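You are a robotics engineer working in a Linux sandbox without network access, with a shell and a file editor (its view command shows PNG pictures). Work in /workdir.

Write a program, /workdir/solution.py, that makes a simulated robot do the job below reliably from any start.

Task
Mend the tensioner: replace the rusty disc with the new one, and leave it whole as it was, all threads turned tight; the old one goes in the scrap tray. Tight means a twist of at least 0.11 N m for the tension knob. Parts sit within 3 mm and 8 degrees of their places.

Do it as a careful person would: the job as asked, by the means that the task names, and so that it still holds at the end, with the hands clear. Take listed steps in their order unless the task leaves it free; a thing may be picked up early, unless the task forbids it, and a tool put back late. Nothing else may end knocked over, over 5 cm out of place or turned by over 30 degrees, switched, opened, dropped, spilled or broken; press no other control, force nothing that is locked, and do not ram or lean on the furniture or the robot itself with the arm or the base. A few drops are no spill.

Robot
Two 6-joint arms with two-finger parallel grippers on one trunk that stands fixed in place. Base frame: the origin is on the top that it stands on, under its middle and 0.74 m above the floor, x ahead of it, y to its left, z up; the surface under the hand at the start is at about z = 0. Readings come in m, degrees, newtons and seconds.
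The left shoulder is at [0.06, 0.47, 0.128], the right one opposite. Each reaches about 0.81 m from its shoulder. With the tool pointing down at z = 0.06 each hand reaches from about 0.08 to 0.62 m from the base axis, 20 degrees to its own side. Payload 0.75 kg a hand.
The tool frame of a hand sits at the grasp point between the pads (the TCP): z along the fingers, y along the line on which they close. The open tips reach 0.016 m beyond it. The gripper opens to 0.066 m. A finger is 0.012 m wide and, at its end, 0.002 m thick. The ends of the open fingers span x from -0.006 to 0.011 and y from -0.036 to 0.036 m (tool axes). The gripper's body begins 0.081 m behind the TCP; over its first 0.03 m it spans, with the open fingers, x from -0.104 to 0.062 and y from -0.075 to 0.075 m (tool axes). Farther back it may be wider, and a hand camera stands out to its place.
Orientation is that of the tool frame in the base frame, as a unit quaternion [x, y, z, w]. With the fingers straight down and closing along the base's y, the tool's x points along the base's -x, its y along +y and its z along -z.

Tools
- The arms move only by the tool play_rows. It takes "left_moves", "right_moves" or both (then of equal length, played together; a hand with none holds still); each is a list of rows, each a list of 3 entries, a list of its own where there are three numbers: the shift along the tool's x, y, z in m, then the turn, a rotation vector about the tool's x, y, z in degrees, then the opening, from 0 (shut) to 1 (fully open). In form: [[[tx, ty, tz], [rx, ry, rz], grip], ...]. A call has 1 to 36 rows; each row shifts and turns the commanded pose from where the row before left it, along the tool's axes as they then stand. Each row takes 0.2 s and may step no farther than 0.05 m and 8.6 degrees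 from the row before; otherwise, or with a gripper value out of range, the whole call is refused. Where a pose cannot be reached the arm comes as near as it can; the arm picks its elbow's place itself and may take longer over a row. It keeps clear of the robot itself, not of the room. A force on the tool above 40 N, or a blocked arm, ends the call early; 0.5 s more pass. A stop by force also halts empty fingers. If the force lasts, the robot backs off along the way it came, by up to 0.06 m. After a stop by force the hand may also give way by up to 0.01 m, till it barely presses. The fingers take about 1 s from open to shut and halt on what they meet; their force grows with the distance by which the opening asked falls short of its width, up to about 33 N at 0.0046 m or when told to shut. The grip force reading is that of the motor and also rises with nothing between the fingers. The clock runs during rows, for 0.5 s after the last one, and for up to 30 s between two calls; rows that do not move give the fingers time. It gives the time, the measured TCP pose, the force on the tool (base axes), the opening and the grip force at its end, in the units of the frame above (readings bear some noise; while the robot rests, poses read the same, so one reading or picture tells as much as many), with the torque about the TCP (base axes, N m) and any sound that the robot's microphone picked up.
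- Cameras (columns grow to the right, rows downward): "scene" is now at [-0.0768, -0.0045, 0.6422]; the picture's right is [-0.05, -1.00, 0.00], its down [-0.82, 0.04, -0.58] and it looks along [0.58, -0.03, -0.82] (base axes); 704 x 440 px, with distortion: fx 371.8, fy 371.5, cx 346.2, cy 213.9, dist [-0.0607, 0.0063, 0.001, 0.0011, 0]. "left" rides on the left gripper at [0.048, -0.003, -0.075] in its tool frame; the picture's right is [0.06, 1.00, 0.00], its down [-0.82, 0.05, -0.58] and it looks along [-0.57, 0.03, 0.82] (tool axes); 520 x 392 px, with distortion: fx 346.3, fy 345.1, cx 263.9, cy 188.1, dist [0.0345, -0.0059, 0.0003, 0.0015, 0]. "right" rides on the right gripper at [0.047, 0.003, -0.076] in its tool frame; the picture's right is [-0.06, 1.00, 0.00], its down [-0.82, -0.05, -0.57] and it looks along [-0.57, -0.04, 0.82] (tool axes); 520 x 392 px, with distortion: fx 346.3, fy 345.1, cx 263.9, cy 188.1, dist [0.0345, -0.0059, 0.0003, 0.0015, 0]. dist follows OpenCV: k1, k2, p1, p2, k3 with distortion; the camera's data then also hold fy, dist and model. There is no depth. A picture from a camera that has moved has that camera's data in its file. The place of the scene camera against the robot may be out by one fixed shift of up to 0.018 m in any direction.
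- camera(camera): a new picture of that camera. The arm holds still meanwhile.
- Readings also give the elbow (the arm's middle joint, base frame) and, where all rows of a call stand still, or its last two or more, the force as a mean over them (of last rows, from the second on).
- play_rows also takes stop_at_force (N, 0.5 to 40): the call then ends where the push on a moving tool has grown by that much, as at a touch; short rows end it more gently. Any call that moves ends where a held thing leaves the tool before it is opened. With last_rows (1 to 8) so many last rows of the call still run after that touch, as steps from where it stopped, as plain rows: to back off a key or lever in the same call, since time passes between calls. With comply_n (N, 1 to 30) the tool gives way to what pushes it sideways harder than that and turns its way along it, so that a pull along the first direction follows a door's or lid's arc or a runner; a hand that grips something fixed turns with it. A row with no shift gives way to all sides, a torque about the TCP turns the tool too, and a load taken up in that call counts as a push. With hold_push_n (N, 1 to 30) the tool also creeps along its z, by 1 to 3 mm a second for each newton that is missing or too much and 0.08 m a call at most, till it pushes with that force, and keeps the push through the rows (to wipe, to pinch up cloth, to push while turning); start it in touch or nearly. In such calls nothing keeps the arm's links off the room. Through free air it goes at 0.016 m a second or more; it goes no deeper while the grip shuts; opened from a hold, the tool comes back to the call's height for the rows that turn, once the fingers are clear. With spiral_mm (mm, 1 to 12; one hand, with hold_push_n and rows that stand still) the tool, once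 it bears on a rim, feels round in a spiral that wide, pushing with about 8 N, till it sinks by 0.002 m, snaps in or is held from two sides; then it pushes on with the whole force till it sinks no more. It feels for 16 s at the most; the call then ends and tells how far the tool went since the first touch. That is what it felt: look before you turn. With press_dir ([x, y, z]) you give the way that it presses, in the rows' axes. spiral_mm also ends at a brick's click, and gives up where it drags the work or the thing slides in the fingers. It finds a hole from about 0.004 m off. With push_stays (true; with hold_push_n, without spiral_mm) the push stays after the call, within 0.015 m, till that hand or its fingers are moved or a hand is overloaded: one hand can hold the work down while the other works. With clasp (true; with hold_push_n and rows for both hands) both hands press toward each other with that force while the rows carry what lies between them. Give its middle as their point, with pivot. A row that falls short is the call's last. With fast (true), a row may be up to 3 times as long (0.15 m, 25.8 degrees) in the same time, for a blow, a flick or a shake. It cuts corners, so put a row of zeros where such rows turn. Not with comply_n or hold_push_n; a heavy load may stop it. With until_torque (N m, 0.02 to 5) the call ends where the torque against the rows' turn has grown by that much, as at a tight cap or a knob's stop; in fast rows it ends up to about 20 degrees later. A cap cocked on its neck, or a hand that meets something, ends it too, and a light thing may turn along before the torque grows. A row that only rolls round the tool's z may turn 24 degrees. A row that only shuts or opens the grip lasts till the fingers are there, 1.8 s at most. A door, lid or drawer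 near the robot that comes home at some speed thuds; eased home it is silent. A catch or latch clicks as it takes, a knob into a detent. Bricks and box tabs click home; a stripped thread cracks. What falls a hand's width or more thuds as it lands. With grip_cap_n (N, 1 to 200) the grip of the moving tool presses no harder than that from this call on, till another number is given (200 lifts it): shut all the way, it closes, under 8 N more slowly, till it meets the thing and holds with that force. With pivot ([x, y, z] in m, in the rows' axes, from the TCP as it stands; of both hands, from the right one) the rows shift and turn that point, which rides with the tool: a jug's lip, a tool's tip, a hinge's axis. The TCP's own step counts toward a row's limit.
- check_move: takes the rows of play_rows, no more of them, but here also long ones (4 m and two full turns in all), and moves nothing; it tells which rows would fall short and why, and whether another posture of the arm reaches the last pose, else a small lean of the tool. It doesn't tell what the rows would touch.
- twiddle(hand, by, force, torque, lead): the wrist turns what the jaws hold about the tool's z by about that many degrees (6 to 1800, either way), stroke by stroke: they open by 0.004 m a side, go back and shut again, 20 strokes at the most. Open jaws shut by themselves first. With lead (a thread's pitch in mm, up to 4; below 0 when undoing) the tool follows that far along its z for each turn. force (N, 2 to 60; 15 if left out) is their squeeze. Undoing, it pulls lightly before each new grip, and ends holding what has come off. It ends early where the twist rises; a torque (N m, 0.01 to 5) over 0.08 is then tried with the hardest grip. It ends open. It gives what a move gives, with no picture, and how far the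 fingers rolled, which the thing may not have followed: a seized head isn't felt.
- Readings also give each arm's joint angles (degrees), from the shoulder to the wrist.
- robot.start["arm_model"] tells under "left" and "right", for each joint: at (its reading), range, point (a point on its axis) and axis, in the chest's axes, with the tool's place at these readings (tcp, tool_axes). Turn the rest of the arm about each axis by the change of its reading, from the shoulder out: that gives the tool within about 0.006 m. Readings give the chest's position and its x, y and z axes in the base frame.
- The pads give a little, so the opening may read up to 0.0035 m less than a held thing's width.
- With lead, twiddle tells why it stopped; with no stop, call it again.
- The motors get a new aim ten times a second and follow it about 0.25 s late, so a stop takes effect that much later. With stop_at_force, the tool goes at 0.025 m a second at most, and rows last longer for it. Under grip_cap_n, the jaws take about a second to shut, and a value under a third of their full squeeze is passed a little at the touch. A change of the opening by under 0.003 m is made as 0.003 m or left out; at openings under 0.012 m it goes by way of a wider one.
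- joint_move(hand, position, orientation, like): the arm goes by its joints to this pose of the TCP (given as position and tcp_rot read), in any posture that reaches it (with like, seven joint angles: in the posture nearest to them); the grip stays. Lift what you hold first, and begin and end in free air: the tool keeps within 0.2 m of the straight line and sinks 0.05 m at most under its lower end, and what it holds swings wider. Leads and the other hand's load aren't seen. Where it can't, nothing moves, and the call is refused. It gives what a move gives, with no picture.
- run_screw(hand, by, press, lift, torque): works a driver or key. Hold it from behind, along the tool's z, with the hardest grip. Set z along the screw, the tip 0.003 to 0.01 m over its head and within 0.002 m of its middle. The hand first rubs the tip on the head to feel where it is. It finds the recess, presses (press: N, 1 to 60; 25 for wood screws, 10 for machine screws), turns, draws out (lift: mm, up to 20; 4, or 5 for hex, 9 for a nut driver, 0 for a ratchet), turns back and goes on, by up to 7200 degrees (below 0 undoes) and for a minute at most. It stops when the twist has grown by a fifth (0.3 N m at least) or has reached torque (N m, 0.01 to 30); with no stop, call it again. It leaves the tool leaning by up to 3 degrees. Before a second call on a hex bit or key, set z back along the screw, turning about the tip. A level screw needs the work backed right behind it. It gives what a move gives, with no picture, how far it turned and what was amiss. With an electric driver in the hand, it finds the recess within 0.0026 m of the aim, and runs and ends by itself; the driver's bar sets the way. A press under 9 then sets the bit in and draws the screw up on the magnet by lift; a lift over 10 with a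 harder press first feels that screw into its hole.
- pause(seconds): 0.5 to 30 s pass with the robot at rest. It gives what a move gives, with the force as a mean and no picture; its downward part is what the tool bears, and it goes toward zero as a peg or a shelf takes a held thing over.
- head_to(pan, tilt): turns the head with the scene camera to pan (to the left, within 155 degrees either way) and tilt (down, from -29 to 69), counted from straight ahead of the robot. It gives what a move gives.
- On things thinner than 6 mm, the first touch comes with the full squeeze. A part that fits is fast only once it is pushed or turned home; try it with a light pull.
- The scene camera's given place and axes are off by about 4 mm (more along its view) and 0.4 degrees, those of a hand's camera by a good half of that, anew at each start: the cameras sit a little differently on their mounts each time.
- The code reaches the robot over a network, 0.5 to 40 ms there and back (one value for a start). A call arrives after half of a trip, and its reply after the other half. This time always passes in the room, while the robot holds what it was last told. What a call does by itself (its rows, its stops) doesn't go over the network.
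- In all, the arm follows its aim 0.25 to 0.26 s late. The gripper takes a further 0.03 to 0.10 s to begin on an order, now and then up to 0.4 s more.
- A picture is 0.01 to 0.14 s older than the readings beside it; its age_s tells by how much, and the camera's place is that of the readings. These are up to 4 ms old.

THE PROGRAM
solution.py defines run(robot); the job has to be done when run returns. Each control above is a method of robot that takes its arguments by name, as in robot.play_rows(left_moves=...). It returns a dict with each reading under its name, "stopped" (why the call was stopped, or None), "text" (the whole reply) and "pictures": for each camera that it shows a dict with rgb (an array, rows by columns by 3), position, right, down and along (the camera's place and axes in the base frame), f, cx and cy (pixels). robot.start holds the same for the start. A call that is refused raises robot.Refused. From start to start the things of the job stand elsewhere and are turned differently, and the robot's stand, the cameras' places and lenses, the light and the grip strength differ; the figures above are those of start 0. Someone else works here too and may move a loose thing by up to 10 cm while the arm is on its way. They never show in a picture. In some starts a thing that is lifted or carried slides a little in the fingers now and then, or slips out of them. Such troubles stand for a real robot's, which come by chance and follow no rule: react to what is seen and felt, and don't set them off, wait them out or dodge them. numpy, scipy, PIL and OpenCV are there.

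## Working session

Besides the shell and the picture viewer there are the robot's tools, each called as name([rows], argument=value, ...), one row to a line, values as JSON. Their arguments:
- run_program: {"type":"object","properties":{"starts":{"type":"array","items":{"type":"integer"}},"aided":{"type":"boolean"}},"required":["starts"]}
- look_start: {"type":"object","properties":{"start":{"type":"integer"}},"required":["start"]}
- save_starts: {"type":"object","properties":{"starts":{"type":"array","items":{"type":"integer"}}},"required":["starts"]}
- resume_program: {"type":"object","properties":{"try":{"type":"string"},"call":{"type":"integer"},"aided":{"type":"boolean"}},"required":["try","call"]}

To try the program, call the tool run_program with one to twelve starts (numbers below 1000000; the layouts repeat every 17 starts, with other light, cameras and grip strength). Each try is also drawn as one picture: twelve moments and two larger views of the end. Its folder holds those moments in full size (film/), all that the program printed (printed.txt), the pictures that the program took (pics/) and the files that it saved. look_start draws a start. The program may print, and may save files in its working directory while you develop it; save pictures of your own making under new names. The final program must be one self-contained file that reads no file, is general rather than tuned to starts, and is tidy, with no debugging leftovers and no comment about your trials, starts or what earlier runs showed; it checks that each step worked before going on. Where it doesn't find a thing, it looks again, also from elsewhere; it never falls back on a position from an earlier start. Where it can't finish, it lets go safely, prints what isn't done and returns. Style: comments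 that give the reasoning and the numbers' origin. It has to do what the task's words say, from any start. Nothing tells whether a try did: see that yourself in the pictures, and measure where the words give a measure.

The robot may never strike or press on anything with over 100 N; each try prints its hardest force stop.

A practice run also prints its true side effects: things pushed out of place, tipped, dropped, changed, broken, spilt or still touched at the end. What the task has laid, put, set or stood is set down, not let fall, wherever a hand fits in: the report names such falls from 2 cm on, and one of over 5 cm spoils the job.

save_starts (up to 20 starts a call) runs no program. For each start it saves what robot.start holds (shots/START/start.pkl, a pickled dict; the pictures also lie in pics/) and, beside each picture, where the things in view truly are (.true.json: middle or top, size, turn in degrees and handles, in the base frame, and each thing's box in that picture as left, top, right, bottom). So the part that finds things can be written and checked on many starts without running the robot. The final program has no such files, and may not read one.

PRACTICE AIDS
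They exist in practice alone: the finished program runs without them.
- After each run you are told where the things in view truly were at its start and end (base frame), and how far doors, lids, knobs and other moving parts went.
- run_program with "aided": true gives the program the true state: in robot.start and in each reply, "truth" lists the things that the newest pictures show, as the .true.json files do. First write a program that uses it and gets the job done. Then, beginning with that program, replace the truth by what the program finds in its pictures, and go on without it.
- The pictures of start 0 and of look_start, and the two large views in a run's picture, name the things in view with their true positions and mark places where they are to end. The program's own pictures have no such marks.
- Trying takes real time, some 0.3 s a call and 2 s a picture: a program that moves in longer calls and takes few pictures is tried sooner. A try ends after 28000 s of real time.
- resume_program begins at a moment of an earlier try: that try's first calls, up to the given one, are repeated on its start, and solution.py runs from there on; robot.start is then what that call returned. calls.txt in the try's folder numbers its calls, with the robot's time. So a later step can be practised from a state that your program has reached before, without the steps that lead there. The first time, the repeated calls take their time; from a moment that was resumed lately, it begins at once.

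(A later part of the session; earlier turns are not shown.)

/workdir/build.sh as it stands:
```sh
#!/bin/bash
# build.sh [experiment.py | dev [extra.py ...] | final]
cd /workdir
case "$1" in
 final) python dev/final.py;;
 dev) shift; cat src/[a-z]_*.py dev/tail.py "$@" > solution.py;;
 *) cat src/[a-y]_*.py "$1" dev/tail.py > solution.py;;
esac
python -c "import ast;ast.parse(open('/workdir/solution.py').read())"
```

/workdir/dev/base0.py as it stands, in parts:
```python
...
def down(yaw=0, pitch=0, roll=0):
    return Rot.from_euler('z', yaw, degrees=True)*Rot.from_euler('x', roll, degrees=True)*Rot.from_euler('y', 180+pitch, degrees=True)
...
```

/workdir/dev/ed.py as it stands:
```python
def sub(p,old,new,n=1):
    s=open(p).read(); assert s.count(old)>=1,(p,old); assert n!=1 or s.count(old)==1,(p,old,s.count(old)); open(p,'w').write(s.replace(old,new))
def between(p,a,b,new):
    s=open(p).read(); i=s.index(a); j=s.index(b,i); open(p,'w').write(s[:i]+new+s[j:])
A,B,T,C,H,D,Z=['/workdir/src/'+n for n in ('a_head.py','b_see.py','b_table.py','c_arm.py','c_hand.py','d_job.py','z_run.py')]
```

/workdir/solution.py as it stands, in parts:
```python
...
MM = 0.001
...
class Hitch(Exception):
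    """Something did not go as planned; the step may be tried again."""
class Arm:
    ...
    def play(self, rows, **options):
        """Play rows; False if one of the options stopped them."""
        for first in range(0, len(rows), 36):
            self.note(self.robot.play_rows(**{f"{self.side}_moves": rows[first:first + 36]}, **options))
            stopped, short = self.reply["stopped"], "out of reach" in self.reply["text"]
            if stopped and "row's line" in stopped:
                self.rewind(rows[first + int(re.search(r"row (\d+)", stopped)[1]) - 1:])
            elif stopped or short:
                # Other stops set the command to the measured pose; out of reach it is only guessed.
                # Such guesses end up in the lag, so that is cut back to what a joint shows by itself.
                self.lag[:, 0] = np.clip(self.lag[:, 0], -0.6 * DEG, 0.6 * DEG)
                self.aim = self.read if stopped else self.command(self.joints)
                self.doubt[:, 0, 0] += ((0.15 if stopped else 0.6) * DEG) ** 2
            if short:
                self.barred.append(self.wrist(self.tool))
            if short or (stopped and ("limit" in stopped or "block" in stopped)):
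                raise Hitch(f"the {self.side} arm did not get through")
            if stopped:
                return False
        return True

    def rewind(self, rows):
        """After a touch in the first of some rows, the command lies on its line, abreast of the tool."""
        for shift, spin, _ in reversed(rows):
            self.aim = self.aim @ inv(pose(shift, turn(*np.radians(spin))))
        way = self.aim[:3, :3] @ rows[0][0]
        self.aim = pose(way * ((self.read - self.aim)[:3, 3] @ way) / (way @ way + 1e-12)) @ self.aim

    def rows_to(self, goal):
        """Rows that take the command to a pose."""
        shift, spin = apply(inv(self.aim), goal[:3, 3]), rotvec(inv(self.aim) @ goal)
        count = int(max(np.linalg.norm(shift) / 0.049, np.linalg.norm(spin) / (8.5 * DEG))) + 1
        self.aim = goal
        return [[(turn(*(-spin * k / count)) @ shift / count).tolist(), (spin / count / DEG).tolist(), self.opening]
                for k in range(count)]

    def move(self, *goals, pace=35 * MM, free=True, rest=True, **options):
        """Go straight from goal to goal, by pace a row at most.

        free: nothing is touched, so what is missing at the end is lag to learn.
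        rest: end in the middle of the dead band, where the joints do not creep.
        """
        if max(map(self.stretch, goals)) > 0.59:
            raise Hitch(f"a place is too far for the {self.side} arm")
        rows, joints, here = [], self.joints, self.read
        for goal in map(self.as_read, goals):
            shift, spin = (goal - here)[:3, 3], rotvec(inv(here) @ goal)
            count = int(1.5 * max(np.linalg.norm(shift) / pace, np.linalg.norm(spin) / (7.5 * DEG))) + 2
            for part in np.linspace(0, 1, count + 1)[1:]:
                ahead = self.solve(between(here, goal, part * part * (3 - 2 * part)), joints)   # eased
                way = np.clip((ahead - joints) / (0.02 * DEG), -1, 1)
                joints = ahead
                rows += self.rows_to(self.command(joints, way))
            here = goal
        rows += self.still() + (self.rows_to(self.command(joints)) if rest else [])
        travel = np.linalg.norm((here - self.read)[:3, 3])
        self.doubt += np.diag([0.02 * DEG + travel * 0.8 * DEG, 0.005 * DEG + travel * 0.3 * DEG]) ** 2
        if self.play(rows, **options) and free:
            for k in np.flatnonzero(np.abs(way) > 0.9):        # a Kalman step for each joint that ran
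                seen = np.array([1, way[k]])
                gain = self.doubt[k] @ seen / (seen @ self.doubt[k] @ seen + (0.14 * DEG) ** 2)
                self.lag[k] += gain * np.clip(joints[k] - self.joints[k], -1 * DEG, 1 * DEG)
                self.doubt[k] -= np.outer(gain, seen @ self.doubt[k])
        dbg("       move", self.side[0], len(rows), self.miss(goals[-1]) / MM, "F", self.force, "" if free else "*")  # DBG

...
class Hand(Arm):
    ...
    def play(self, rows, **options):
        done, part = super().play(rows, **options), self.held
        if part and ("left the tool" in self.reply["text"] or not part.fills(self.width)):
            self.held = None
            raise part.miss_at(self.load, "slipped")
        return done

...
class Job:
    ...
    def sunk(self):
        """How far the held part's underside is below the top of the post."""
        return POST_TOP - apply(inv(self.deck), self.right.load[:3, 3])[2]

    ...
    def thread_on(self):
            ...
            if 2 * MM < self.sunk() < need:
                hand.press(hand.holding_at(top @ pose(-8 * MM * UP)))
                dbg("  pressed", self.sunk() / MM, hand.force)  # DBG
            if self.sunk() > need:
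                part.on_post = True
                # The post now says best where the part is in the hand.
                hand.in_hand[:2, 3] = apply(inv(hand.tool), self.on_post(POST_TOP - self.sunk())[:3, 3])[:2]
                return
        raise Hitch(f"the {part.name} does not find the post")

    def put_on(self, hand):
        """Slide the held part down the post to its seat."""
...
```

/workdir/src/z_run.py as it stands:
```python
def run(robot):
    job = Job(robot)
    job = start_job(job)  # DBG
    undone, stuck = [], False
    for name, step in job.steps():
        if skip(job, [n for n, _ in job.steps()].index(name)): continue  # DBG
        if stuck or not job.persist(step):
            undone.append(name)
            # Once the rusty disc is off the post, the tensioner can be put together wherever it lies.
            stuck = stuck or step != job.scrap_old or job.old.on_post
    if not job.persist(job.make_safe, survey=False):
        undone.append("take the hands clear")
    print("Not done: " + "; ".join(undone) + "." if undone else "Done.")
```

View /tmp/a.png

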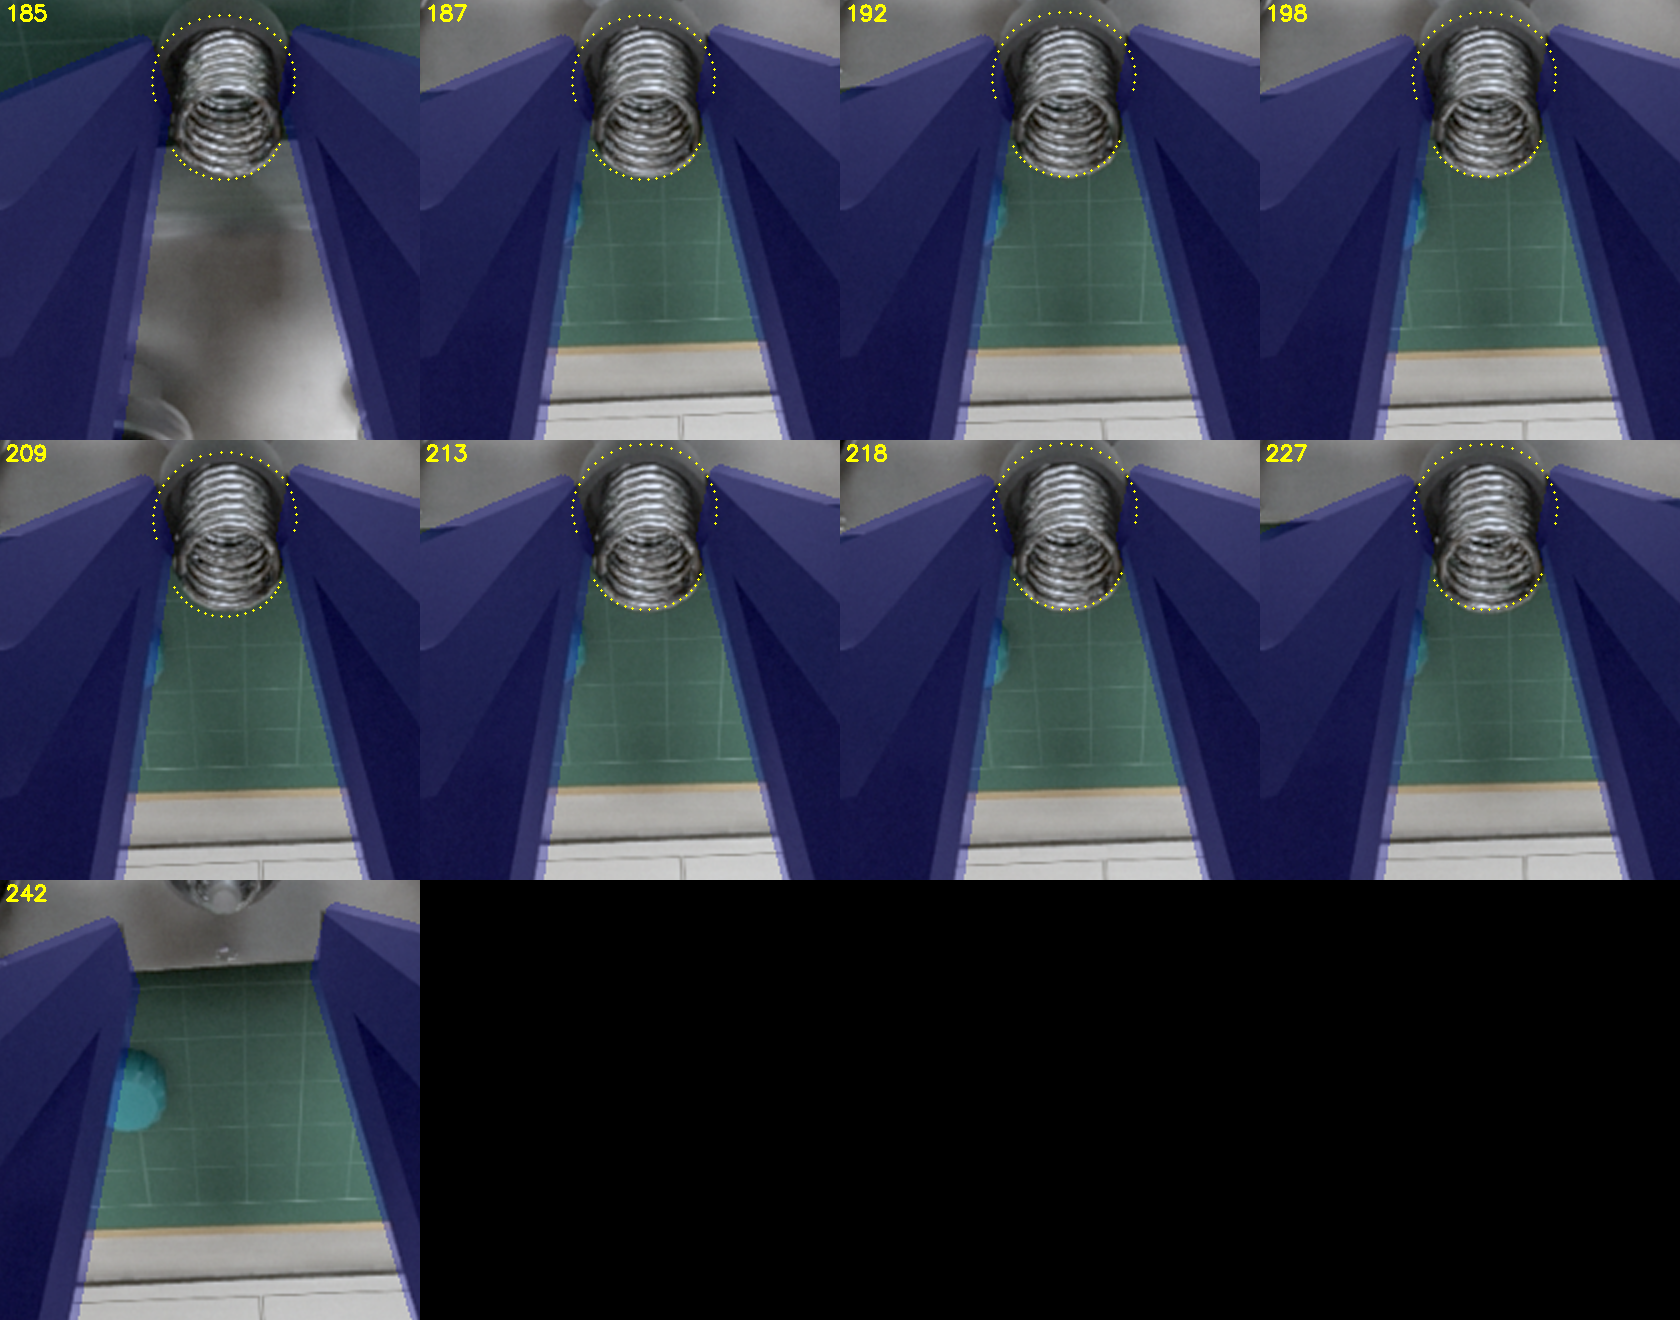

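```bash
cd /workdir
PYTHONPATH=dev python - <<'E'
from ed import *
sub(D,'''                return
        raise Hitch(f"the {part.name} does not find the post")
''','''                return
            if self.sunk() < -1.5 * MM:
                # An early touch: it has slid down in the jaws, which a picture hardly tells from a slide sideways.
                hand.in_hand[2, 3] -= self.sunk() + 0.5 * MM
        raise Hitch(f"the {part.name} does not find the post")
''')
E
./build.sh final; wc solution.py; cat dev/final.py; awk 'length>120{print FILENAME": "FNR": "length}' solution.py; sed -n '/def thread_on/,/def put_on/p' solution.py; grep -n "rewind\|stop_at_force\|row's line\|import re\|re\.search" solution.py
```

```text
 1560  9887 77589 solution.py
import glob
parts=[''.join(l for l in open(f) if not l.rstrip().endswith('# DBG')).strip('\n') for f in sorted(glob.glob('/workdir/src/[a-z]_*.py'))]
open('/workdir/solution.py','w').write('\n\n\n'.join(parts)+'\n')
    def thread_on(self):
        """Get the post into the held part's hole.

        The hole's play, under 1 mm, is about as much as the hand strays. A firm
        push beside it, as in the robot's own spiral, can tip a part in the jaws.
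        So the hand only touches lightly, and aims anew after each miss.
        """
        hand, part = self.right, self.right.held
        # Beside the hole a part stops within 2 mm of the top; the knob meets its thread 5 mm down.
        need = (3.6 if part is self.knob else 5.5) * MM
        for miss in range(12):
            self.travel(hand, hand.holding_at(self.on_post(POST_TOP + 18 * MM)))
            picture = hand.look()
            self.track_deck(picture)
            hand.check_load(picture)
            if tilt(hand.in_hand @ pose(axes=DOWNWARD)) > 12 * DEG:
                raise Hitch(f"the {part.name} has tipped in the jaws")
            # The aims spread like a sunflower's seeds, to 1 mm, in case the camera is out by that much.
            top = self.on_post(POST_TOP) @ pose(turn(z=2.4 * miss)[0] * 0.3 * MM * np.sqrt(miss))
            out = top[:3, 3] - hand.shoulder
            above = pose(4 * MM * unit(np.cross(out, np.cross(UP, out))))         # on the dip's arc
            hand.settle(hand.holding_at(above @ top), np.array([0.55, 0.55, 1.5]) * MM, 8)
            hand.dip(5 * MM - self.sunk())
            if 2 * MM < self.sunk() < need:
                hand.press(hand.holding_at(top @ pose(-8 * MM * UP)))
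            if self.sunk() > need:
                part.on_post = True
                # The post now says best where the part is in the hand.
                hand.in_hand[:2, 3] = apply(inv(hand.tool), self.on_post(POST_TOP - self.sunk())[:3, 3])[:2]
                return
            if self.sunk() < -1.5 * MM:
                # An early touch: it has slid down in the jaws, which a picture hardly tells from a slide sideways.
                hand.in_hand[2, 3] -= self.sunk() + 0.5 * MM
        raise Hitch(f"the {part.name} does not find the post")

    def put_on(self, hand):
15:import re
637:            if stopped and "row's line" in stopped:
638:                self.rewind(rows[first + int(re.search(r"row (\d+)", stopped)[1]) - 1:])
653:    def rewind(self, rows):
```

```bash
cd /workdir && grep -h '!!' runs/025_start*/dbg.txt | cut -d' ' -f5- | sed 's/[0-9.]\+/N/g' | sort | uniq -c | sort -rn | head; grep -h '!!' runs/023_start*/dbg.txt | cut -d' ' -f5- | sed 's/[0-9.]\+/N/g' | sort | uniq -c | sort -rn | head
```

```text
     12 ['stopped in row N (right hand): the torque grew by the amount asked; the commanded pose is now the measured one']
      2 ['stopped in row N (right hand): the held thing left the tool; the commanded pose is now the measured one']
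     31 ["stopped in row N (right hand): the force on the tool changed by as much as was asked; the commanded pose now lies on the row's line, as far along as "]
     30 ["stopped in row N (right hand): the force on the tool changed by as much as was asked; the commanded pose now lies on the row's line, as far along as t"]
     11 ['stopped in row N (right hand): the torque grew by the amount asked; the commanded pose is now the measured one']
      2 ['stopped in row N (right hand): the held thing left the tool; the commanded pose is now the measured one']
      2 ['heard: thud', 'stopped in row N (right hand): the held thing left the tool; the commanded pose is now the measured one']
```

```bash
cd /workdir && PYTHONPATH=dev python - <<'E'
from ed import *
sub(A,"import re\n","")
between(C,'''            if stopped and "row's line" in stopped:''','''                self.lag[:, 0] = np.clip''','''            if stopped or short:
                # A stop sets the command to the measured pose; out of reach it is only guessed.
                # Such guesses end up in the lag, so that is cut back to what a joint shows by itself.
''')
between(C,"    def rewind(self","    def rows_to","")
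sub(C,"free=True, rest=True, **options):","free=True, rest=True):")
sub(C,"if self.play(rows, **options) and free:","if self.play(rows) and free:")
sub(D,'''the knob meets its thread 5 mm down.
        need = (3.6 if''','''the knob meets its thread 4 mm down.
        need = (3 if''')
E
grep -n "options" src/*.py; ./build.sh final; python - <<'E'
import ast,re,collections
s=open('/workdir/solution.py').read(); t=ast.parse(s)
defs=set()
for n in ast.walk(t):
    if isinstance(n,(ast.FunctionDef,ast.ClassDef)): defs.add(n.name)
    if isinstance(n,ast.Name) and isinstance(n.ctx,ast.Store): defs.add(n.id)
    if isinstance(n,ast.Attribute) and isinstance(n.ctx,ast.Store): defs.add(n.attr)
loads=collections.Counter()
for n in ast.walk(t):
    if isinstance(n,ast.Name) and isinstance(n.ctx,ast.Load): loads[n.id]+=1
    if isinstance(n,ast.Attribute) and isinstance(n.ctx,ast.Load): loads[n.attr]+=1
print('unused',[d for d in defs if not loads[d]])
import builtins
args={a.arg for n in ast.walk(t) if isinstance(n,ast.arguments) for a in n.args+n.kwonlyargs+[x for x in (n.vararg,n.kwarg) if x]}
print('undefined',{n.id for n in ast.walk(t) if isinstance(n,ast.Name)}-defs-args-set(dir(builtins)))
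print([i+1 for i,l in enumerate(s.split('\n')) if len(l)>120], 'dbg' in s, 'truth' in s)
E
```

```text
src/c_arm.py:106:    def play(self, rows, **options):
src/c_arm.py:107:        """Play rows; False if one of the options stopped them."""
src/c_arm.py:109:            self.note(self.robot.play_rows(**{f"{self.side}_moves": rows[first:first + 36]}, **options))
src/c_hand.py:75:    def play(self, rows, **options):
src/c_hand.py:76:        done, part = super().play(rows, **options), self.held
src/d_job.py:231:        options = []
src/d_job.py:236:                options.append(((min(room, 5 * MM), -abs(lean), min(room, 12 * MM)), frame))
src/d_job.py:237:        return max(options, key=lambda option: option[0])[1]
unused ['_', 'run']
undefined {'itertools', 'cv2', 'Rotation', 'np', 'hitch'}
[] False False
```

run_program(starts=[700,701,702,703,704,705,706,707,708,709,710,711])

```text
start 700: the program ran to its end; ended at 441 s after 275 calls; force stops 0; side effects: none; picture: runs/026_start700/film.png
truly, at the start (base frame, m): tensioner deck middle [0.315, -0.04, 0.051], turned -90.0 degrees; disc middle [0.315, 0.05, 0.053], turned -90.0 degrees; disc middle [0.315, 0.05, 0.057], turned -90.0 degrees; spring cup middle [0.315, 0.05, 0.062], turned -90.0 degrees; disc middle [0.315, -0.01, 0.053], turned -90.0 degrees; disc middle [0.315, -0.01, 0.057], turned -90.0 degrees; spring cup middle [0.315, -0.01, 0.062], turned -90.0 degrees; tension spring middle [0.315, -0.01, 0.071], turned -90.0 degrees; disc middle [0.315, -0.07, 0.053], turned -90.0 degrees; new disc middle [0.257, -0.28, 0.021], turned 90.0 degrees; spring cup middle [0.315, -0.07, 0.062], turned -90.0 degrees; tension spring middle [0.315, -0.07, 0.071], turned -90.0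 degrees; disc middle [0.315, -0.13, 0.053], turned -90.0 degrees; disc middle [0.315, -0.13, 0.057], turned -90.0 degrees; spring cup middle [0.315, -0.13, 0.062], turned -90.0 degrees; tension spring middle [0.315, -0.13, 0.071], turned -90.0 degrees
truly, at the end (base frame, m): tensioner deck middle [0.316, -0.039, 0.051], turned -90.0 degrees; disc middle [0.315, 0.051, 0.053], turned -90.0 degrees; disc middle [0.315, 0.051, 0.057], turned -90.0 degrees; spring cup middle [0.315, 0.051, 0.062], turned -90.0 degrees; disc middle [0.316, -0.009, 0.053], turned -90.0 degrees; disc middle [0.316, -0.009, 0.057], turned -90.0 degrees; spring cup middle [0.316, -0.009, 0.062], turned -90.0 degrees; disc middle [0.316, -0.069, 0.053], turned -88.0 degrees; new disc middle [0.315, -0.07, 0.057], turned 89.0 degrees; spring cup middle [0.316, -0.07, 0.062], turned -89.0 degrees; disc middle [0.316, -0.129, 0.053], turned -90.0 degrees; disc middle [0.316, -0.129, 0.057], turned -90.0 degrees; spring cup middle [0.316, -0.129, 0.062], turned -90.0 degrees; tension knob middle [0.315, 0.051, 0.09], turned -90.0 degrees; tension knob middle [0.316, -0.009, 0.09], turned -90.0 degrees; tension knob middle [0.316, -0.069, 0.09], turned -177.0 degrees
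Done.

start 701: the program ran to its end; ended at 510 s after 322 calls; force stops 0; side effects: none; picture: runs/026_start701/film.png
truly, at the start (base frame, m): tensioner deck middle [0.215, -0.04, 0.051], turned -90.0 degrees; disc middle [0.215, 0.05, 0.053], turned -90.0 degrees; disc middle [0.215, 0.05, 0.057], turned -90.0 degrees; spring cup middle [0.215, 0.05, 0.062], turned -90.0 degrees; disc middle [0.215, -0.01, 0.053], turned -90.0 degrees; disc middle [0.215, -0.01, 0.057], turned -90.0 degrees; spring cup middle [0.215, -0.01, 0.062], turned -90.0 degrees; disc middle [0.215, -0.07, 0.053], turned -90.0 degrees; new disc middle [0.176, -0.23, 0.021], turned 90.0 degrees; spring cup middle [0.215, -0.07, 0.062], turned -90.0 degrees; disc middle [0.215, -0.13, 0.053], turned -90.0 degrees; disc middle [0.215, -0.13, 0.057], turned -90.0 degrees; spring cup middle [0.215, -0.13, 0.062], turned -90.0 degrees; tension knob middle [0.215, 0.05, 0.09], turned -90.0 degrees; tension knob middle [0.215, -0.01, 0.09], turned -90.0 degrees; tension knob middle [0.215, -0.07, 0.09], turned -90.0 degrees
truly, at the end (base frame, m): tensioner deck middle [0.215, -0.041, 0.051], turned -90.0 degrees; disc middle [0.215, 0.049, 0.053], turned -90.0 degrees; disc middle [0.215, 0.049, 0.057], turned -90.0 degrees; spring cup middle [0.215, 0.049, 0.062], turned -90.0 degrees; tension spring middle [0.215, 0.049, 0.071], turned -90.0 degrees; disc middle [0.215, -0.011, 0.053], turned -90.0 degrees; disc middle [0.215, -0.011, 0.057], turned -90.0 degrees; spring cup middle [0.215, -0.011, 0.062], turned -90.0 degrees; disc middle [0.215, -0.071, 0.053], turned -87.0 degrees; new disc middle [0.215, -0.071, 0.057], turned 90.0 degrees; spring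 cup middle [0.215, -0.071, 0.062], turned -90.0 degrees; disc middle [0.215, -0.131, 0.053], turned -90.0 degrees; disc middle [0.215, -0.131, 0.057], turned -90.0 degrees; spring cup middle [0.215, -0.131, 0.062], turned -90.0 degrees; tension knob middle [0.215, 0.049, 0.09], turned -90.0 degrees; tension knob middle [0.215, -0.011, 0.09], turned -90.0 degrees
Done.

start 702: the program ran to its end; ended at 440 s after 274 calls; force stops 0; side effects: none; picture: runs/026_start702/film.png
truly, at the start (base frame, m): tensioner deck middle [0.216, -0.039, 0.061], turned -93.0 degrees; disc middle [0.22, 0.051, 0.07], turned -93.0 degrees; disc middle [0.22, 0.051, 0.074], turned -93.0 degrees; spring cup middle [0.22, 0.05, 0.08], turned -93.0 degrees; disc middle [0.218, -0.009, 0.066], turned -93.0 degrees; disc middle [0.218, -0.01, 0.07], turned -93.0 degrees; spring cup middle [0.218, -0.01, 0.075], turned -93.0 degrees; disc middle [0.215, -0.068, 0.061], turned -92.0 degrees; new disc middle [0.156, -0.253, 0.021], turned 88.0 degrees; spring cup middle [0.215, -0.069, 0.07], turned -92.0 degrees; disc middle [0.212, -0.128, 0.056], turned -94.0 degrees; disc middle [0.212, -0.129, 0.06], turned -94.0 degrees; spring cup middle [0.212, -0.129, 0.065], turned -94.0 degrees; tension knob middle [0.222, 0.048, 0.108], turned -93.0 degrees; tension knob middle [0.219, -0.012, 0.103], turned -93.0 degrees; tension knob middle [0.217, -0.072, 0.098], turned -93.0 degrees
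truly, at the end (base frame, m): tensioner deck middle [0.217, -0.039, 0.061], turned -93.0 degrees; disc middle [0.222, 0.051, 0.07], turned -93.0 degrees; disc middle [0.222, 0.051, 0.074], turned -93.0 degrees; spring cup middle [0.222, 0.05, 0.08], turned -93.0 degrees; disc middle [0.219, -0.009, 0.066], turned -94.0 degrees; disc middle [0.219, -0.009, 0.07], turned -94.0 degrees; spring cup middle [0.219, -0.01, 0.075], turned -94.0 degrees; disc middle [0.216, -0.069, 0.061], turned -93.0 degrees; new disc middle [0.216, -0.069, 0.065], turned 87.0 degrees; spring cup middle [0.216, -0.07, 0.07], turned -66.0 degrees; disc middle [0.212, -0.128, 0.056], turned -95.0 degrees; disc middle [0.212, -0.128, 0.06], turned -95.0 degrees; spring cup middle [0.213, -0.129, 0.066], turned -95.0 degrees; tension knob middle [0.224, 0.048, 0.108], turned -93.0 degrees; tension knob middle [0.221, -0.012, 0.103], turned -93.0 degrees; tension knob middle [0.218, -0.072, 0.098], turned -168.0 degrees
Done.

start 703: the program ran to its end; ended at 430 s after 276 calls; force stops 0; side effects: none; picture: runs/026_start703/film.png
truly, at the start (base frame, m): tensioner deck middle [0.265, -0.04, 0.051], turned -90.0 degrees; disc middle [0.265, 0.05, 0.053], turned -90.0 degrees; disc middle [0.265, 0.05, 0.057], turned -90.0 degrees; spring cup middle [0.265, 0.05, 0.062], turned -90.0 degrees; tension spring middle [0.265, 0.05, 0.071], turned -90.0 degrees; disc middle [0.265, -0.01, 0.053], turned -90.0 degrees; disc middle [0.265, -0.01, 0.057], turned -90.0 degrees; spring cup middle [0.265, -0.01, 0.062], turned -90.0 degrees; disc middle [0.265, -0.07, 0.053], turned -90.0 degrees; new disc middle [0.213, -0.182, 0.021], turned 89.0 degrees; spring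 cup middle [0.265, -0.07, 0.062], turned -90.0 degrees; tension spring middle [0.265, -0.07, 0.071], turned -90.0 degrees; disc middle [0.265, -0.13, 0.053], turned -90.0 degrees; disc middle [0.265, -0.13, 0.057], turned -90.0 degrees; spring cup middle [0.265, -0.13, 0.062], turned -90.0 degrees; tension knob middle [0.265, 0.05, 0.09], turned -90.0 degrees
truly, at the end (base frame, m): tensioner deck middle [0.266, -0.04, 0.051], turned -90.0 degrees; disc middle [0.265, 0.05, 0.053], turned -90.0 degrees; disc middle [0.265, 0.05, 0.057], turned -90.0 degrees; spring cup middle [0.265, 0.05, 0.062], turned -90.0 degrees; disc middle [0.266, -0.01, 0.053], turned -90.0 degrees; disc middle [0.266, -0.01, 0.057], turned -90.0 degrees; spring cup middle [0.266, -0.01, 0.062], turned -90.0 degrees; disc middle [0.266, -0.069, 0.053], turned -90.0 degrees; new disc middle [0.266, -0.069, 0.057], turned 59.0 degrees; spring cup middle [0.266, -0.069, 0.062], turned -91.0 degrees; disc middle [0.266, -0.13, 0.053], turned -90.0 degrees; disc middle [0.266, -0.13, 0.057], turned -90.0 degrees; spring cup middle [0.266, -0.13, 0.062], turned -90.0 degrees; tension knob middle [0.265, 0.05, 0.09], turned -90.0 degrees; tension knob middle [0.266, -0.01, 0.09], turned -90.0 degrees; tension knob middle [0.266, -0.07, 0.09], turned -179.0 degrees
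Done.

start 704: the program ran to its end; ended at 489 s after 309 calls; force stops 0; side effects: none; picture: runs/026_start704/film.png
truly, at the start (base frame, m): tensioner deck middle [0.274, -0.092, 0.055], turned -86.0 degrees; disc middle [0.269, -0.002, 0.058], turned -86.0 degrees; disc middle [0.269, -0.002, 0.062], turned -86.0 degrees; spring cup middle [0.27, -0.002, 0.067], turned -86.0 degrees; tension spring middle [0.271, -0.002, 0.075], turned -86.0 degrees; disc middle [0.273, -0.062, 0.058], turned -86.0 degrees; disc middle [0.273, -0.062, 0.062], turned -86.0 degrees; spring cup middle [0.274, -0.062, 0.067], turned -86.0 degrees; tension spring middle [0.275, -0.062, 0.075], turned -86.0 degrees; disc middle [0.277, -0.121, 0.058], turned -86.0 degrees; new disc middle [0.235, -0.222, 0.023], turned 87.0 degrees; spring cup middle [0.278, -0.121, 0.067], turned -86.0 degrees; disc middle [0.28, -0.182, 0.058], turned -86.0 degrees; disc middle [0.281, -0.182, 0.062], turned -86.0 degrees; spring cup middle [0.282, -0.182, 0.067], turned -86.0 degrees; tension spring middle [0.283, -0.182, 0.075], turned -86.0 degrees
truly, at the end (base frame, m): tensioner deck middle [0.281, -0.067, 0.051], turned -80.0 degrees; disc middle [0.265, 0.022, 0.053], turned -80.0 degrees; disc middle [0.265, 0.022, 0.057], turned -80.0 degrees; spring cup middle [0.265, 0.022, 0.062], turned -80.0 degrees; disc middle [0.275, -0.037, 0.053], turned -80.0 degrees; disc middle [0.275, -0.037, 0.057], turned -80.0 degrees; spring cup middle [0.275, -0.037, 0.062], turned -80.0 degrees; disc middle [0.286, -0.096, 0.053], turned -82.0 degrees; new disc middle [0.286, -0.097, 0.057], turned 84.0 degrees; spring cup middle [0.286, -0.096, 0.062], turned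 -83.0 degrees; disc middle [0.297, -0.156, 0.053], turned -80.0 degrees; disc middle [0.297, -0.156, 0.057], turned -80.0 degrees; spring cup middle [0.297, -0.156, 0.062], turned -80.0 degrees; tension spring middle [0.297, -0.156, 0.071], turned -80.0 degrees; tension knob middle [0.265, 0.022, 0.09], turned -80.0 degrees; tension knob middle [0.275, -0.037, 0.09], turned -80.0 degrees
Done.

start 705: the program ran to its end; ended at 437 s after 256 calls; force stops 0; side effects: none; picture: runs/026_start705/film.png
truly, at the start (base frame, m): tensioner deck middle [0.315, -0.041, 0.059], turned -90.0 degrees; disc middle [0.315, 0.048, 0.068], turned -90.0 degrees; disc middle [0.315, 0.048, 0.072], turned -90.0 degrees; spring cup middle [0.315, 0.048, 0.078], turned -90.0 degrees; disc middle [0.315, -0.011, 0.064], turned -90.0 degrees; disc middle [0.315, -0.011, 0.068], turned -90.0 degrees; spring cup middle [0.315, -0.012, 0.073], turned -90.0 degrees; tension spring middle [0.315, -0.012, 0.082], turned -90.0 degrees; disc middle [0.315, -0.071, 0.059], turned -90.0 degrees; new disc middle [0.276, -0.289, 0.021], turned 90.0 degrees; spring cup middle [0.315, -0.072, 0.069], turned -90.0 degrees; tension spring middle [0.315, -0.072, 0.077], turned -90.0 degrees; disc middle [0.315, -0.13, 0.055], turned -90.0 degrees; disc middle [0.315, -0.131, 0.059], turned -90.0 degrees; spring cup middle [0.315, -0.131, 0.064], turned -90.0 degrees; tension knob middle [0.315, 0.046, 0.106], turned -90.0 degrees
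truly, at the end (base frame, m): tensioner deck middle [0.316, -0.042, 0.059], turned -91.0 degrees; disc middle [0.318, 0.048, 0.068], turned -91.0 degrees; disc middle [0.318, 0.048, 0.072], turned -91.0 degrees; spring cup middle [0.318, 0.047, 0.078], turned -91.0 degrees; disc middle [0.317, -0.012, 0.068], turned -91.0 degrees; spring cup middle [0.317, -0.012, 0.073], turned -91.0 degrees; disc middle [0.316, -0.072, 0.059], turned -91.0 degrees; new disc middle [0.316, -0.073, 0.063], turned 107.0 degrees; spring cup middle [0.316, -0.073, 0.069], turned -91.0 degrees; disc middle [0.315, -0.131, 0.059], turned -91.0 degrees; spring cup middle [0.315, -0.132, 0.064], turned -91.0 degrees; tension knob middle [0.317, 0.045, 0.106], turned -91.0 degrees; tension knob middle [0.317, -0.015, 0.101], turned -91.0 degrees; tension knob middle [0.316, -0.075, 0.096], turned -147.0 degrees; tension knob middle [0.315, -0.135, 0.092], turned -91.0 degrees; rusty disc middle [0.31, 0.139, 0.015], turned 175.0 degrees
Done.

start 706: the program ran to its end; ended at 439 s after 281 calls; force stops 0; side effects: none; picture: runs/026_start706/film.png
truly, at the start (base frame, m): tensioner deck middle [0.265, -0.09, 0.051], turned -90.0 degrees; disc middle [0.265, 0.0, 0.057], turned -90.0 degrees; spring cup middle [0.265, 0.0, 0.062], turned -90.0 degrees; disc middle [0.265, -0.06, 0.057], turned -90.0 degrees; spring cup middle [0.265, -0.06, 0.062], turned -90.0 degrees; new disc middle [0.184, -0.271, 0.021], turned 85.0 degrees; spring cup middle [0.265, -0.12, 0.062], turned -90.0 degrees; disc middle [0.265, -0.18, 0.057], turned -90.0 degrees; spring cup middle [0.265, -0.18, 0.062], turned -90.0 degrees; tension knob middle [0.265, 0.0, 0.09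], turned -90.0 degrees; tension knob middle [0.265, -0.06, 0.09], turned -90.0 degrees; tension knob middle [0.265, -0.12, 0.09], turned -90.0 degrees; tension knob middle [0.265, -0.18, 0.09], turned -90.0 degrees; rusty disc middle [0.265, -0.12, 0.057], turned -90.0 degrees; scrap tray top [0.251, 0.145, 0.013], turned -95.0 degrees; yellow t-shirt middle [0.409, 0.415, 0.036], its own corners (two of the hem, then the upper outer ends) [[0.405, 0.494, 0.005], [0.413, 0.422, 0.005], [0.311, 0.366, 0.005], [0.486, 0.47, 0.005]], the middle of its top edge [0.386, 0.331, 0.009], 21% lying open
truly, at the end (base frame, m): tensioner deck middle [0.265, -0.091, 0.051], turned -90.0 degrees; disc middle [0.265, -0.001, 0.053], turned -90.0 degrees; disc middle [0.265, -0.001, 0.057], turned -90.0 degrees; spring cup middle [0.265, -0.001, 0.062], turned -90.0 degrees; disc middle [0.265, -0.061, 0.053], turned -90.0 degrees; disc middle [0.265, -0.061, 0.057], turned -90.0 degrees; spring cup middle [0.265, -0.061, 0.062], turned -90.0 degrees; new disc middle [0.265, -0.121, 0.057], turned 83.0 degrees; spring cup middle [0.265, -0.121, 0.062], turned -89.0 degrees; disc middle [0.265, -0.181, 0.057], turned -90.0 degrees; spring cup middle [0.265, -0.181, 0.062], turned -90.0 degrees; tension knob middle [0.265, -0.001, 0.09], turned -90.0 degrees; tension knob middle [0.265, -0.061, 0.09], turned -90.0 degrees; tension knob middle [0.265, -0.121, 0.09], turned 178.0 degrees; tension knob middle [0.265, -0.181, 0.09], turned -90.0 degrees; rusty disc middle [0.249, 0.145, 0.015], turned -91.0 degrees
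Done.

start 707: the program ran to its end; ended at 429 s after 270 calls; force stops 0; side effects: none; picture: runs/026_start707/film.png
truly, at the start (base frame, m): tensioner deck middle [0.215, -0.04, 0.051], turned -90.0 degrees; disc middle [0.215, 0.05, 0.053], turned -90.0 degrees; disc middle [0.215, 0.05, 0.057], turned -90.0 degrees; spring cup middle [0.215, 0.05, 0.062], turned -90.0 degrees; disc middle [0.215, -0.01, 0.053], turned -90.0 degrees; disc middle [0.215, -0.01, 0.057], turned -90.0 degrees; spring cup middle [0.215, -0.01, 0.062], turned -90.0 degrees; disc middle [0.215, -0.07, 0.053], turned -90.0 degrees; new disc middle [0.165, -0.244, 0.021], turned 89.0 degrees; spring cup middle [0.215, -0.07, 0.062], turned -90.0 degrees; disc middle [0.215, -0.13, 0.053], turned -90.0 degrees; disc middle [0.215, -0.13, 0.057], turned -90.0 degrees; spring cup middle [0.215, -0.13, 0.062], turned -90.0 degrees; tension knob middle [0.215, 0.05, 0.09], turned -90.0 degrees; tension knob middle [0.215, -0.01, 0.09], turned -90.0 degrees; tension knob middle [0.215, -0.07, 0.09], turned -90.0 degrees
truly, at the end (base frame, m): tensioner deck middle [0.215, -0.039, 0.051], turned -90.0 degrees; disc middle [0.215, 0.051, 0.057], turned -90.0 degrees; spring cup middle [0.215, 0.051, 0.062], turned -90.0 degrees; disc middle [0.215, -0.009, 0.053], turned -90.0 degrees; disc middle [0.215, -0.009, 0.057], turned -90.0 degrees; spring cup middle [0.215, -0.009, 0.062], turned -90.0 degrees; disc middle [0.215, -0.069, 0.053], turned -88.0 degrees; new disc middle [0.216, -0.069, 0.057], turned 90.0 degrees; spring cup middle [0.216, -0.069, 0.062], turned -90.0 degrees; disc middle [0.216, -0.129, 0.053], turned -90.0 degrees; disc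 middle [0.216, -0.129, 0.057], turned -90.0 degrees; spring cup middle [0.216, -0.129, 0.062], turned -90.0 degrees; tension knob middle [0.215, 0.051, 0.09], turned -90.0 degrees; tension knob middle [0.215, -0.009, 0.09], turned -90.0 degrees; tension knob middle [0.216, -0.069, 0.09], turned 171.0 degrees; tension knob middle [0.216, -0.129, 0.09], turned -90.0 degrees
Done.

start 708: the program ran to its end; ended at 426 s after 268 calls; force stops 0; side effects: none; picture: runs/026_start708/film.png
truly, at the start (base frame, m): tensioner deck middle [0.215, -0.04, 0.051], turned -90.0 degrees; disc middle [0.215, 0.05, 0.057], turned -90.0 degrees; spring cup middle [0.215, 0.05, 0.062], turned -90.0 degrees; disc middle [0.215, -0.01, 0.057], turned -90.0 degrees; spring cup middle [0.215, -0.01, 0.062], turned -90.0 degrees; disc middle [0.215, -0.07, 0.053], turned -90.0 degrees; new disc middle [0.161, -0.261, 0.021], turned 90.0 degrees; spring cup middle [0.215, -0.07, 0.062], turned -90.0 degrees; disc middle [0.215, -0.13, 0.053], turned -90.0 degrees; disc middle [0.215, -0.13, 0.057], turned -90.0 degrees; spring cup middle [0.215, -0.13, 0.062], turned -90.0 degrees; tension knob middle [0.215, 0.05, 0.09], turned -90.0 degrees; tension knob middle [0.215, -0.01, 0.09], turned -90.0 degrees; tension knob middle [0.215, -0.07, 0.09], turned -90.0 degrees; tension knob middle [0.215, -0.13, 0.09], turned -90.0 degrees; rusty disc middle [0.215, -0.07, 0.057], turned -90.0 degrees
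truly, at the end (base frame, m): tensioner deck middle [0.215, -0.041, 0.051], turned -90.0 degrees; disc middle [0.215, 0.049, 0.057], turned -90.0 degrees; spring cup middle [0.215, 0.049, 0.062], turned -90.0 degrees; disc middle [0.215, -0.011, 0.053], turned -90.0 degrees; disc middle [0.215, -0.011, 0.057], turned -90.0 degrees; spring cup middle [0.215, -0.011, 0.062], turned -90.0 degrees; disc middle [0.214, -0.071, 0.053], turned -89.0 degrees; new disc middle [0.214, -0.071, 0.057], turned 91.0 degrees; spring cup middle [0.214, -0.071, 0.062], turned -91.0 degrees; disc middle [0.214, -0.131, 0.053], turned -90.0 degrees; disc middle [0.214, -0.131, 0.057], turned -90.0 degrees; spring cup middle [0.214, -0.131, 0.062], turned -90.0 degrees; tension knob middle [0.215, 0.049, 0.09], turned -90.0 degrees; tension knob middle [0.215, -0.011, 0.09], turned -90.0 degrees; tension knob middle [0.215, -0.071, 0.09], turned -176.0 degrees; tension knob middle [0.214, -0.131, 0.09], turned -90.0 degrees
Done.

start 709: the program ran to its end; ended at 426 s after 274 calls; force stops 0; side effects: none; picture: runs/026_start709/film.png
truly, at the start (base frame, m): tensioner deck middle [0.315, -0.04, 0.051], turned -90.0 degrees; disc middle [0.315, 0.05, 0.053], turned -90.0 degrees; disc middle [0.315, 0.05, 0.057], turned -90.0 degrees; spring cup middle [0.315, 0.05, 0.062], turned -90.0 degrees; disc middle [0.315, -0.01, 0.053], turned -90.0 degrees; disc middle [0.315, -0.01, 0.057], turned -90.0 degrees; spring cup middle [0.315, -0.01, 0.062], turned -90.0 degrees; tension spring middle [0.315, -0.01, 0.071], turned -90.0 degrees; disc middle [0.315, -0.07, 0.053], turned -90.0 degrees; new disc middle [0.221, -0.257, 0.021], turned 84.0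 degrees; spring cup middle [0.315, -0.07, 0.062], turned -90.0 degrees; tension spring middle [0.315, -0.07, 0.071], turned -90.0 degrees; disc middle [0.315, -0.13, 0.053], turned -90.0 degrees; disc middle [0.315, -0.13, 0.057], turned -90.0 degrees; spring cup middle [0.315, -0.13, 0.062], turned -90.0 degrees; tension spring middle [0.315, -0.13, 0.071], turned -90.0 degrees
truly, at the end (base frame, m): tensioner deck middle [0.315, -0.04, 0.051], turned -90.0 degrees; disc middle [0.315, 0.05, 0.053], turned -90.0 degrees; disc middle [0.315, 0.05, 0.057], turned -90.0 degrees; spring cup middle [0.315, 0.05, 0.062], turned -90.0 degrees; disc middle [0.315, -0.01, 0.053], turned -90.0 degrees; disc middle [0.315, -0.01, 0.057], turned -90.0 degrees; spring cup middle [0.315, -0.01, 0.062], turned -90.0 degrees; disc middle [0.315, -0.07, 0.053], turned -87.0 degrees; new disc middle [0.314, -0.07, 0.057], turned 81.0 degrees; spring cup middle [0.315, -0.07, 0.062], turned -91.0 degrees; disc middle [0.315, -0.13, 0.053], turned -90.0 degrees; disc middle [0.315, -0.13, 0.057], turned -90.0 degrees; spring cup middle [0.315, -0.13, 0.062], turned -90.0 degrees; tension knob middle [0.315, 0.05, 0.09], turned -90.0 degrees; tension knob middle [0.315, -0.01, 0.09], turned -90.0 degrees; tension knob middle [0.315, -0.07, 0.09], turned 125.0 degrees
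Done.

start 710: the program ran to its end; ended at 438 s after 267 calls; force stops 0; side effects: none; picture: runs/026_start710/film.png
truly, at the start (base frame, m): tensioner deck middle [0.315, -0.09, 0.06], turned -90.0 degrees; disc middle [0.315, -0.001, 0.069], turned -90.0 degrees; disc middle [0.315, -0.001, 0.073], turned -90.0 degrees; spring cup middle [0.315, -0.001, 0.078], turned -90.0 degrees; tension spring middle [0.315, -0.002, 0.087], turned -90.0 degrees; disc middle [0.315, -0.06, 0.064], turned -90.0 degrees; disc middle [0.315, -0.061, 0.068], turned -90.0 degrees; spring cup middle [0.315, -0.061, 0.073], turned -90.0 degrees; disc middle [0.315, -0.12, 0.059], turned -90.0 degrees; new disc middle [0.269, -0.343, 0.021], turned 89.0 degrees; spring cup middle [0.315, -0.12, 0.069], turned -90.0 degrees; tension spring middle [0.315, -0.121, 0.077], turned -90.0 degrees; disc middle [0.315, -0.181, 0.055], turned -90.0 degrees; disc middle [0.315, -0.181, 0.059], turned -90.0 degrees; spring cup middle [0.315, -0.181, 0.064], turned -90.0 degrees; tension knob middle [0.315, -0.004, 0.106], turned -90.0 degrees
truly, at the end (base frame, m): tensioner deck middle [0.317, -0.09, 0.059], turned -91.0 degrees; disc middle [0.319, -0.001, 0.069], turned -91.0 degrees; disc middle [0.319, -0.001, 0.073], turned -91.0 degrees; spring cup middle [0.319, -0.002, 0.078], turned -91.0 degrees; disc middle [0.318, -0.061, 0.064], turned -91.0 degrees; disc middle [0.318, -0.061, 0.068], turned -91.0 degrees; spring cup middle [0.318, -0.061, 0.073], turned -91.0 degrees; disc middle [0.317, -0.12, 0.059], turned -90.0 degrees; new disc middle [0.317, -0.12, 0.063], turned 87.0 degrees; spring cup middle [0.317, -0.121, 0.069], turned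 -93.0 degrees; disc middle [0.315, -0.181, 0.055], turned -91.0 degrees; disc middle [0.315, -0.181, 0.059], turned -91.0 degrees; spring cup middle [0.315, -0.182, 0.064], turned -91.0 degrees; tension spring middle [0.315, -0.182, 0.072], turned -91.0 degrees; tension knob middle [0.319, -0.004, 0.106], turned -91.0 degrees; tension knob middle [0.318, -0.064, 0.101], turned -91.0 degrees
Done.

start 711: the program ran to its end; ended at 488 s after 310 calls; force stops 0; side effects: none; picture: runs/026_start711/film.png
truly, at the start (base frame, m): tensioner deck middle [0.215, -0.04, 0.051], turned -90.0 degrees; disc middle [0.215, 0.05, 0.057], turned -90.0 degrees; spring cup middle [0.215, 0.05, 0.062], turned -90.0 degrees; disc middle [0.215, -0.01, 0.057], turned -90.0 degrees; spring cup middle [0.215, -0.01, 0.062], turned -90.0 degrees; new disc middle [0.185, -0.24, 0.021], turned 90.0 degrees; spring cup middle [0.215, -0.07, 0.062], turned -90.0 degrees; disc middle [0.215, -0.13, 0.057], turned -90.0 degrees; spring cup middle [0.215, -0.13, 0.062], turned -90.0 degrees; tension knob middle [0.215, 0.05, 0.09], turned -90.0 degrees; tension knob middle [0.215, -0.01, 0.09], turned -90.0 degrees; tension knob middle [0.215, -0.07, 0.09], turned -90.0 degrees; tension knob middle [0.215, -0.13, 0.09], turned -90.0 degrees; rusty disc middle [0.215, -0.07, 0.057], turned -90.0 degrees; scrap tray top [0.195, 0.141, 0.013], turned 167.0 degrees; scrap tray middle [0.195, 0.141, 0.019], turned 167.0 degrees
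truly, at the end (base frame, m): tensioner deck middle [0.213, -0.044, 0.051], turned -90.0 degrees; disc middle [0.214, 0.046, 0.057], turned -90.0 degrees; spring cup middle [0.214, 0.046, 0.062], turned -90.0 degrees; disc middle [0.213, -0.014, 0.057], turned -90.0 degrees; spring cup middle [0.213, -0.014, 0.062], turned -90.0 degrees; new disc middle [0.213, -0.074, 0.057], turned 89.0 degrees; spring cup middle [0.213, -0.074, 0.062], turned -91.0 degrees; disc middle [0.212, -0.134, 0.057], turned -90.0 degrees; spring cup middle [0.212, -0.134, 0.062], turned -90.0 degrees; tension knob middle [0.214, 0.046, 0.09], turned -90.0 degrees; tension knob middle [0.213, -0.014, 0.09], turned -90.0 degrees; tension knob middle [0.213, -0.074, 0.09], turned 168.0 degrees; tension knob middle [0.212, -0.134, 0.09], turned -90.0 degrees; rusty disc middle [0.192, 0.14, 0.015], turned -31.0 degrees; scrap tray top [0.195, 0.141, 0.013], turned 167.0 degrees; yellow t-shirt middle [0.359, 0.465, 0.036], its own corners (two of the hem, then the upper outer ends) [[0.355, 0.544, 0.005], [0.363, 0.472, 0.005], [0.261, 0.416, 0.005], [0.436, 0.52, 0.005]], the middle of its top edge [0.336, 0.381, 0.009], 21% lying open
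Done.
```

```bash
cd /workdir && cp solution.py old/final_v7.py && cp -r src old/src_v7 && ls runs/026_start700 runs/026_start700/film; ls runs/026_start700/pics | tail -5; tail -12 runs/026_start700/calls.txt | cut -c1-220; python -c "
from PIL import Image
print(Image.open('/workdir/runs/026_start700/film.png').size)"
```

```text
runs/026_start700:
calls.txt
film
film.png
pics
printed.txt
solution.py

runs/026_start700/film:
00_0s.png
01_18s.png
02_39s.png
03_60s.png
04_83s.png
05_107s.png
06_146s.png
07_182s.png
08_232s.png
09_291s.png
10_361s.png
11_441s.png
287_right.png
299_right.json
299_right.png
317_right.json
317_right.png
264 426.7 s play_rows
265 427.8 s play_rows
266 428.9 s play_rows
267 430.1 s play_rows
268 431.2 s play_rows
269 432.3 s play_rows
270 433.4 s play_rows
271 434.5 s play_rows
272 435.6 s play_rows
273 437.5 s play_rows
274 437.5 s camera
275 441.1 s play_rows
(1280, 1000)
```

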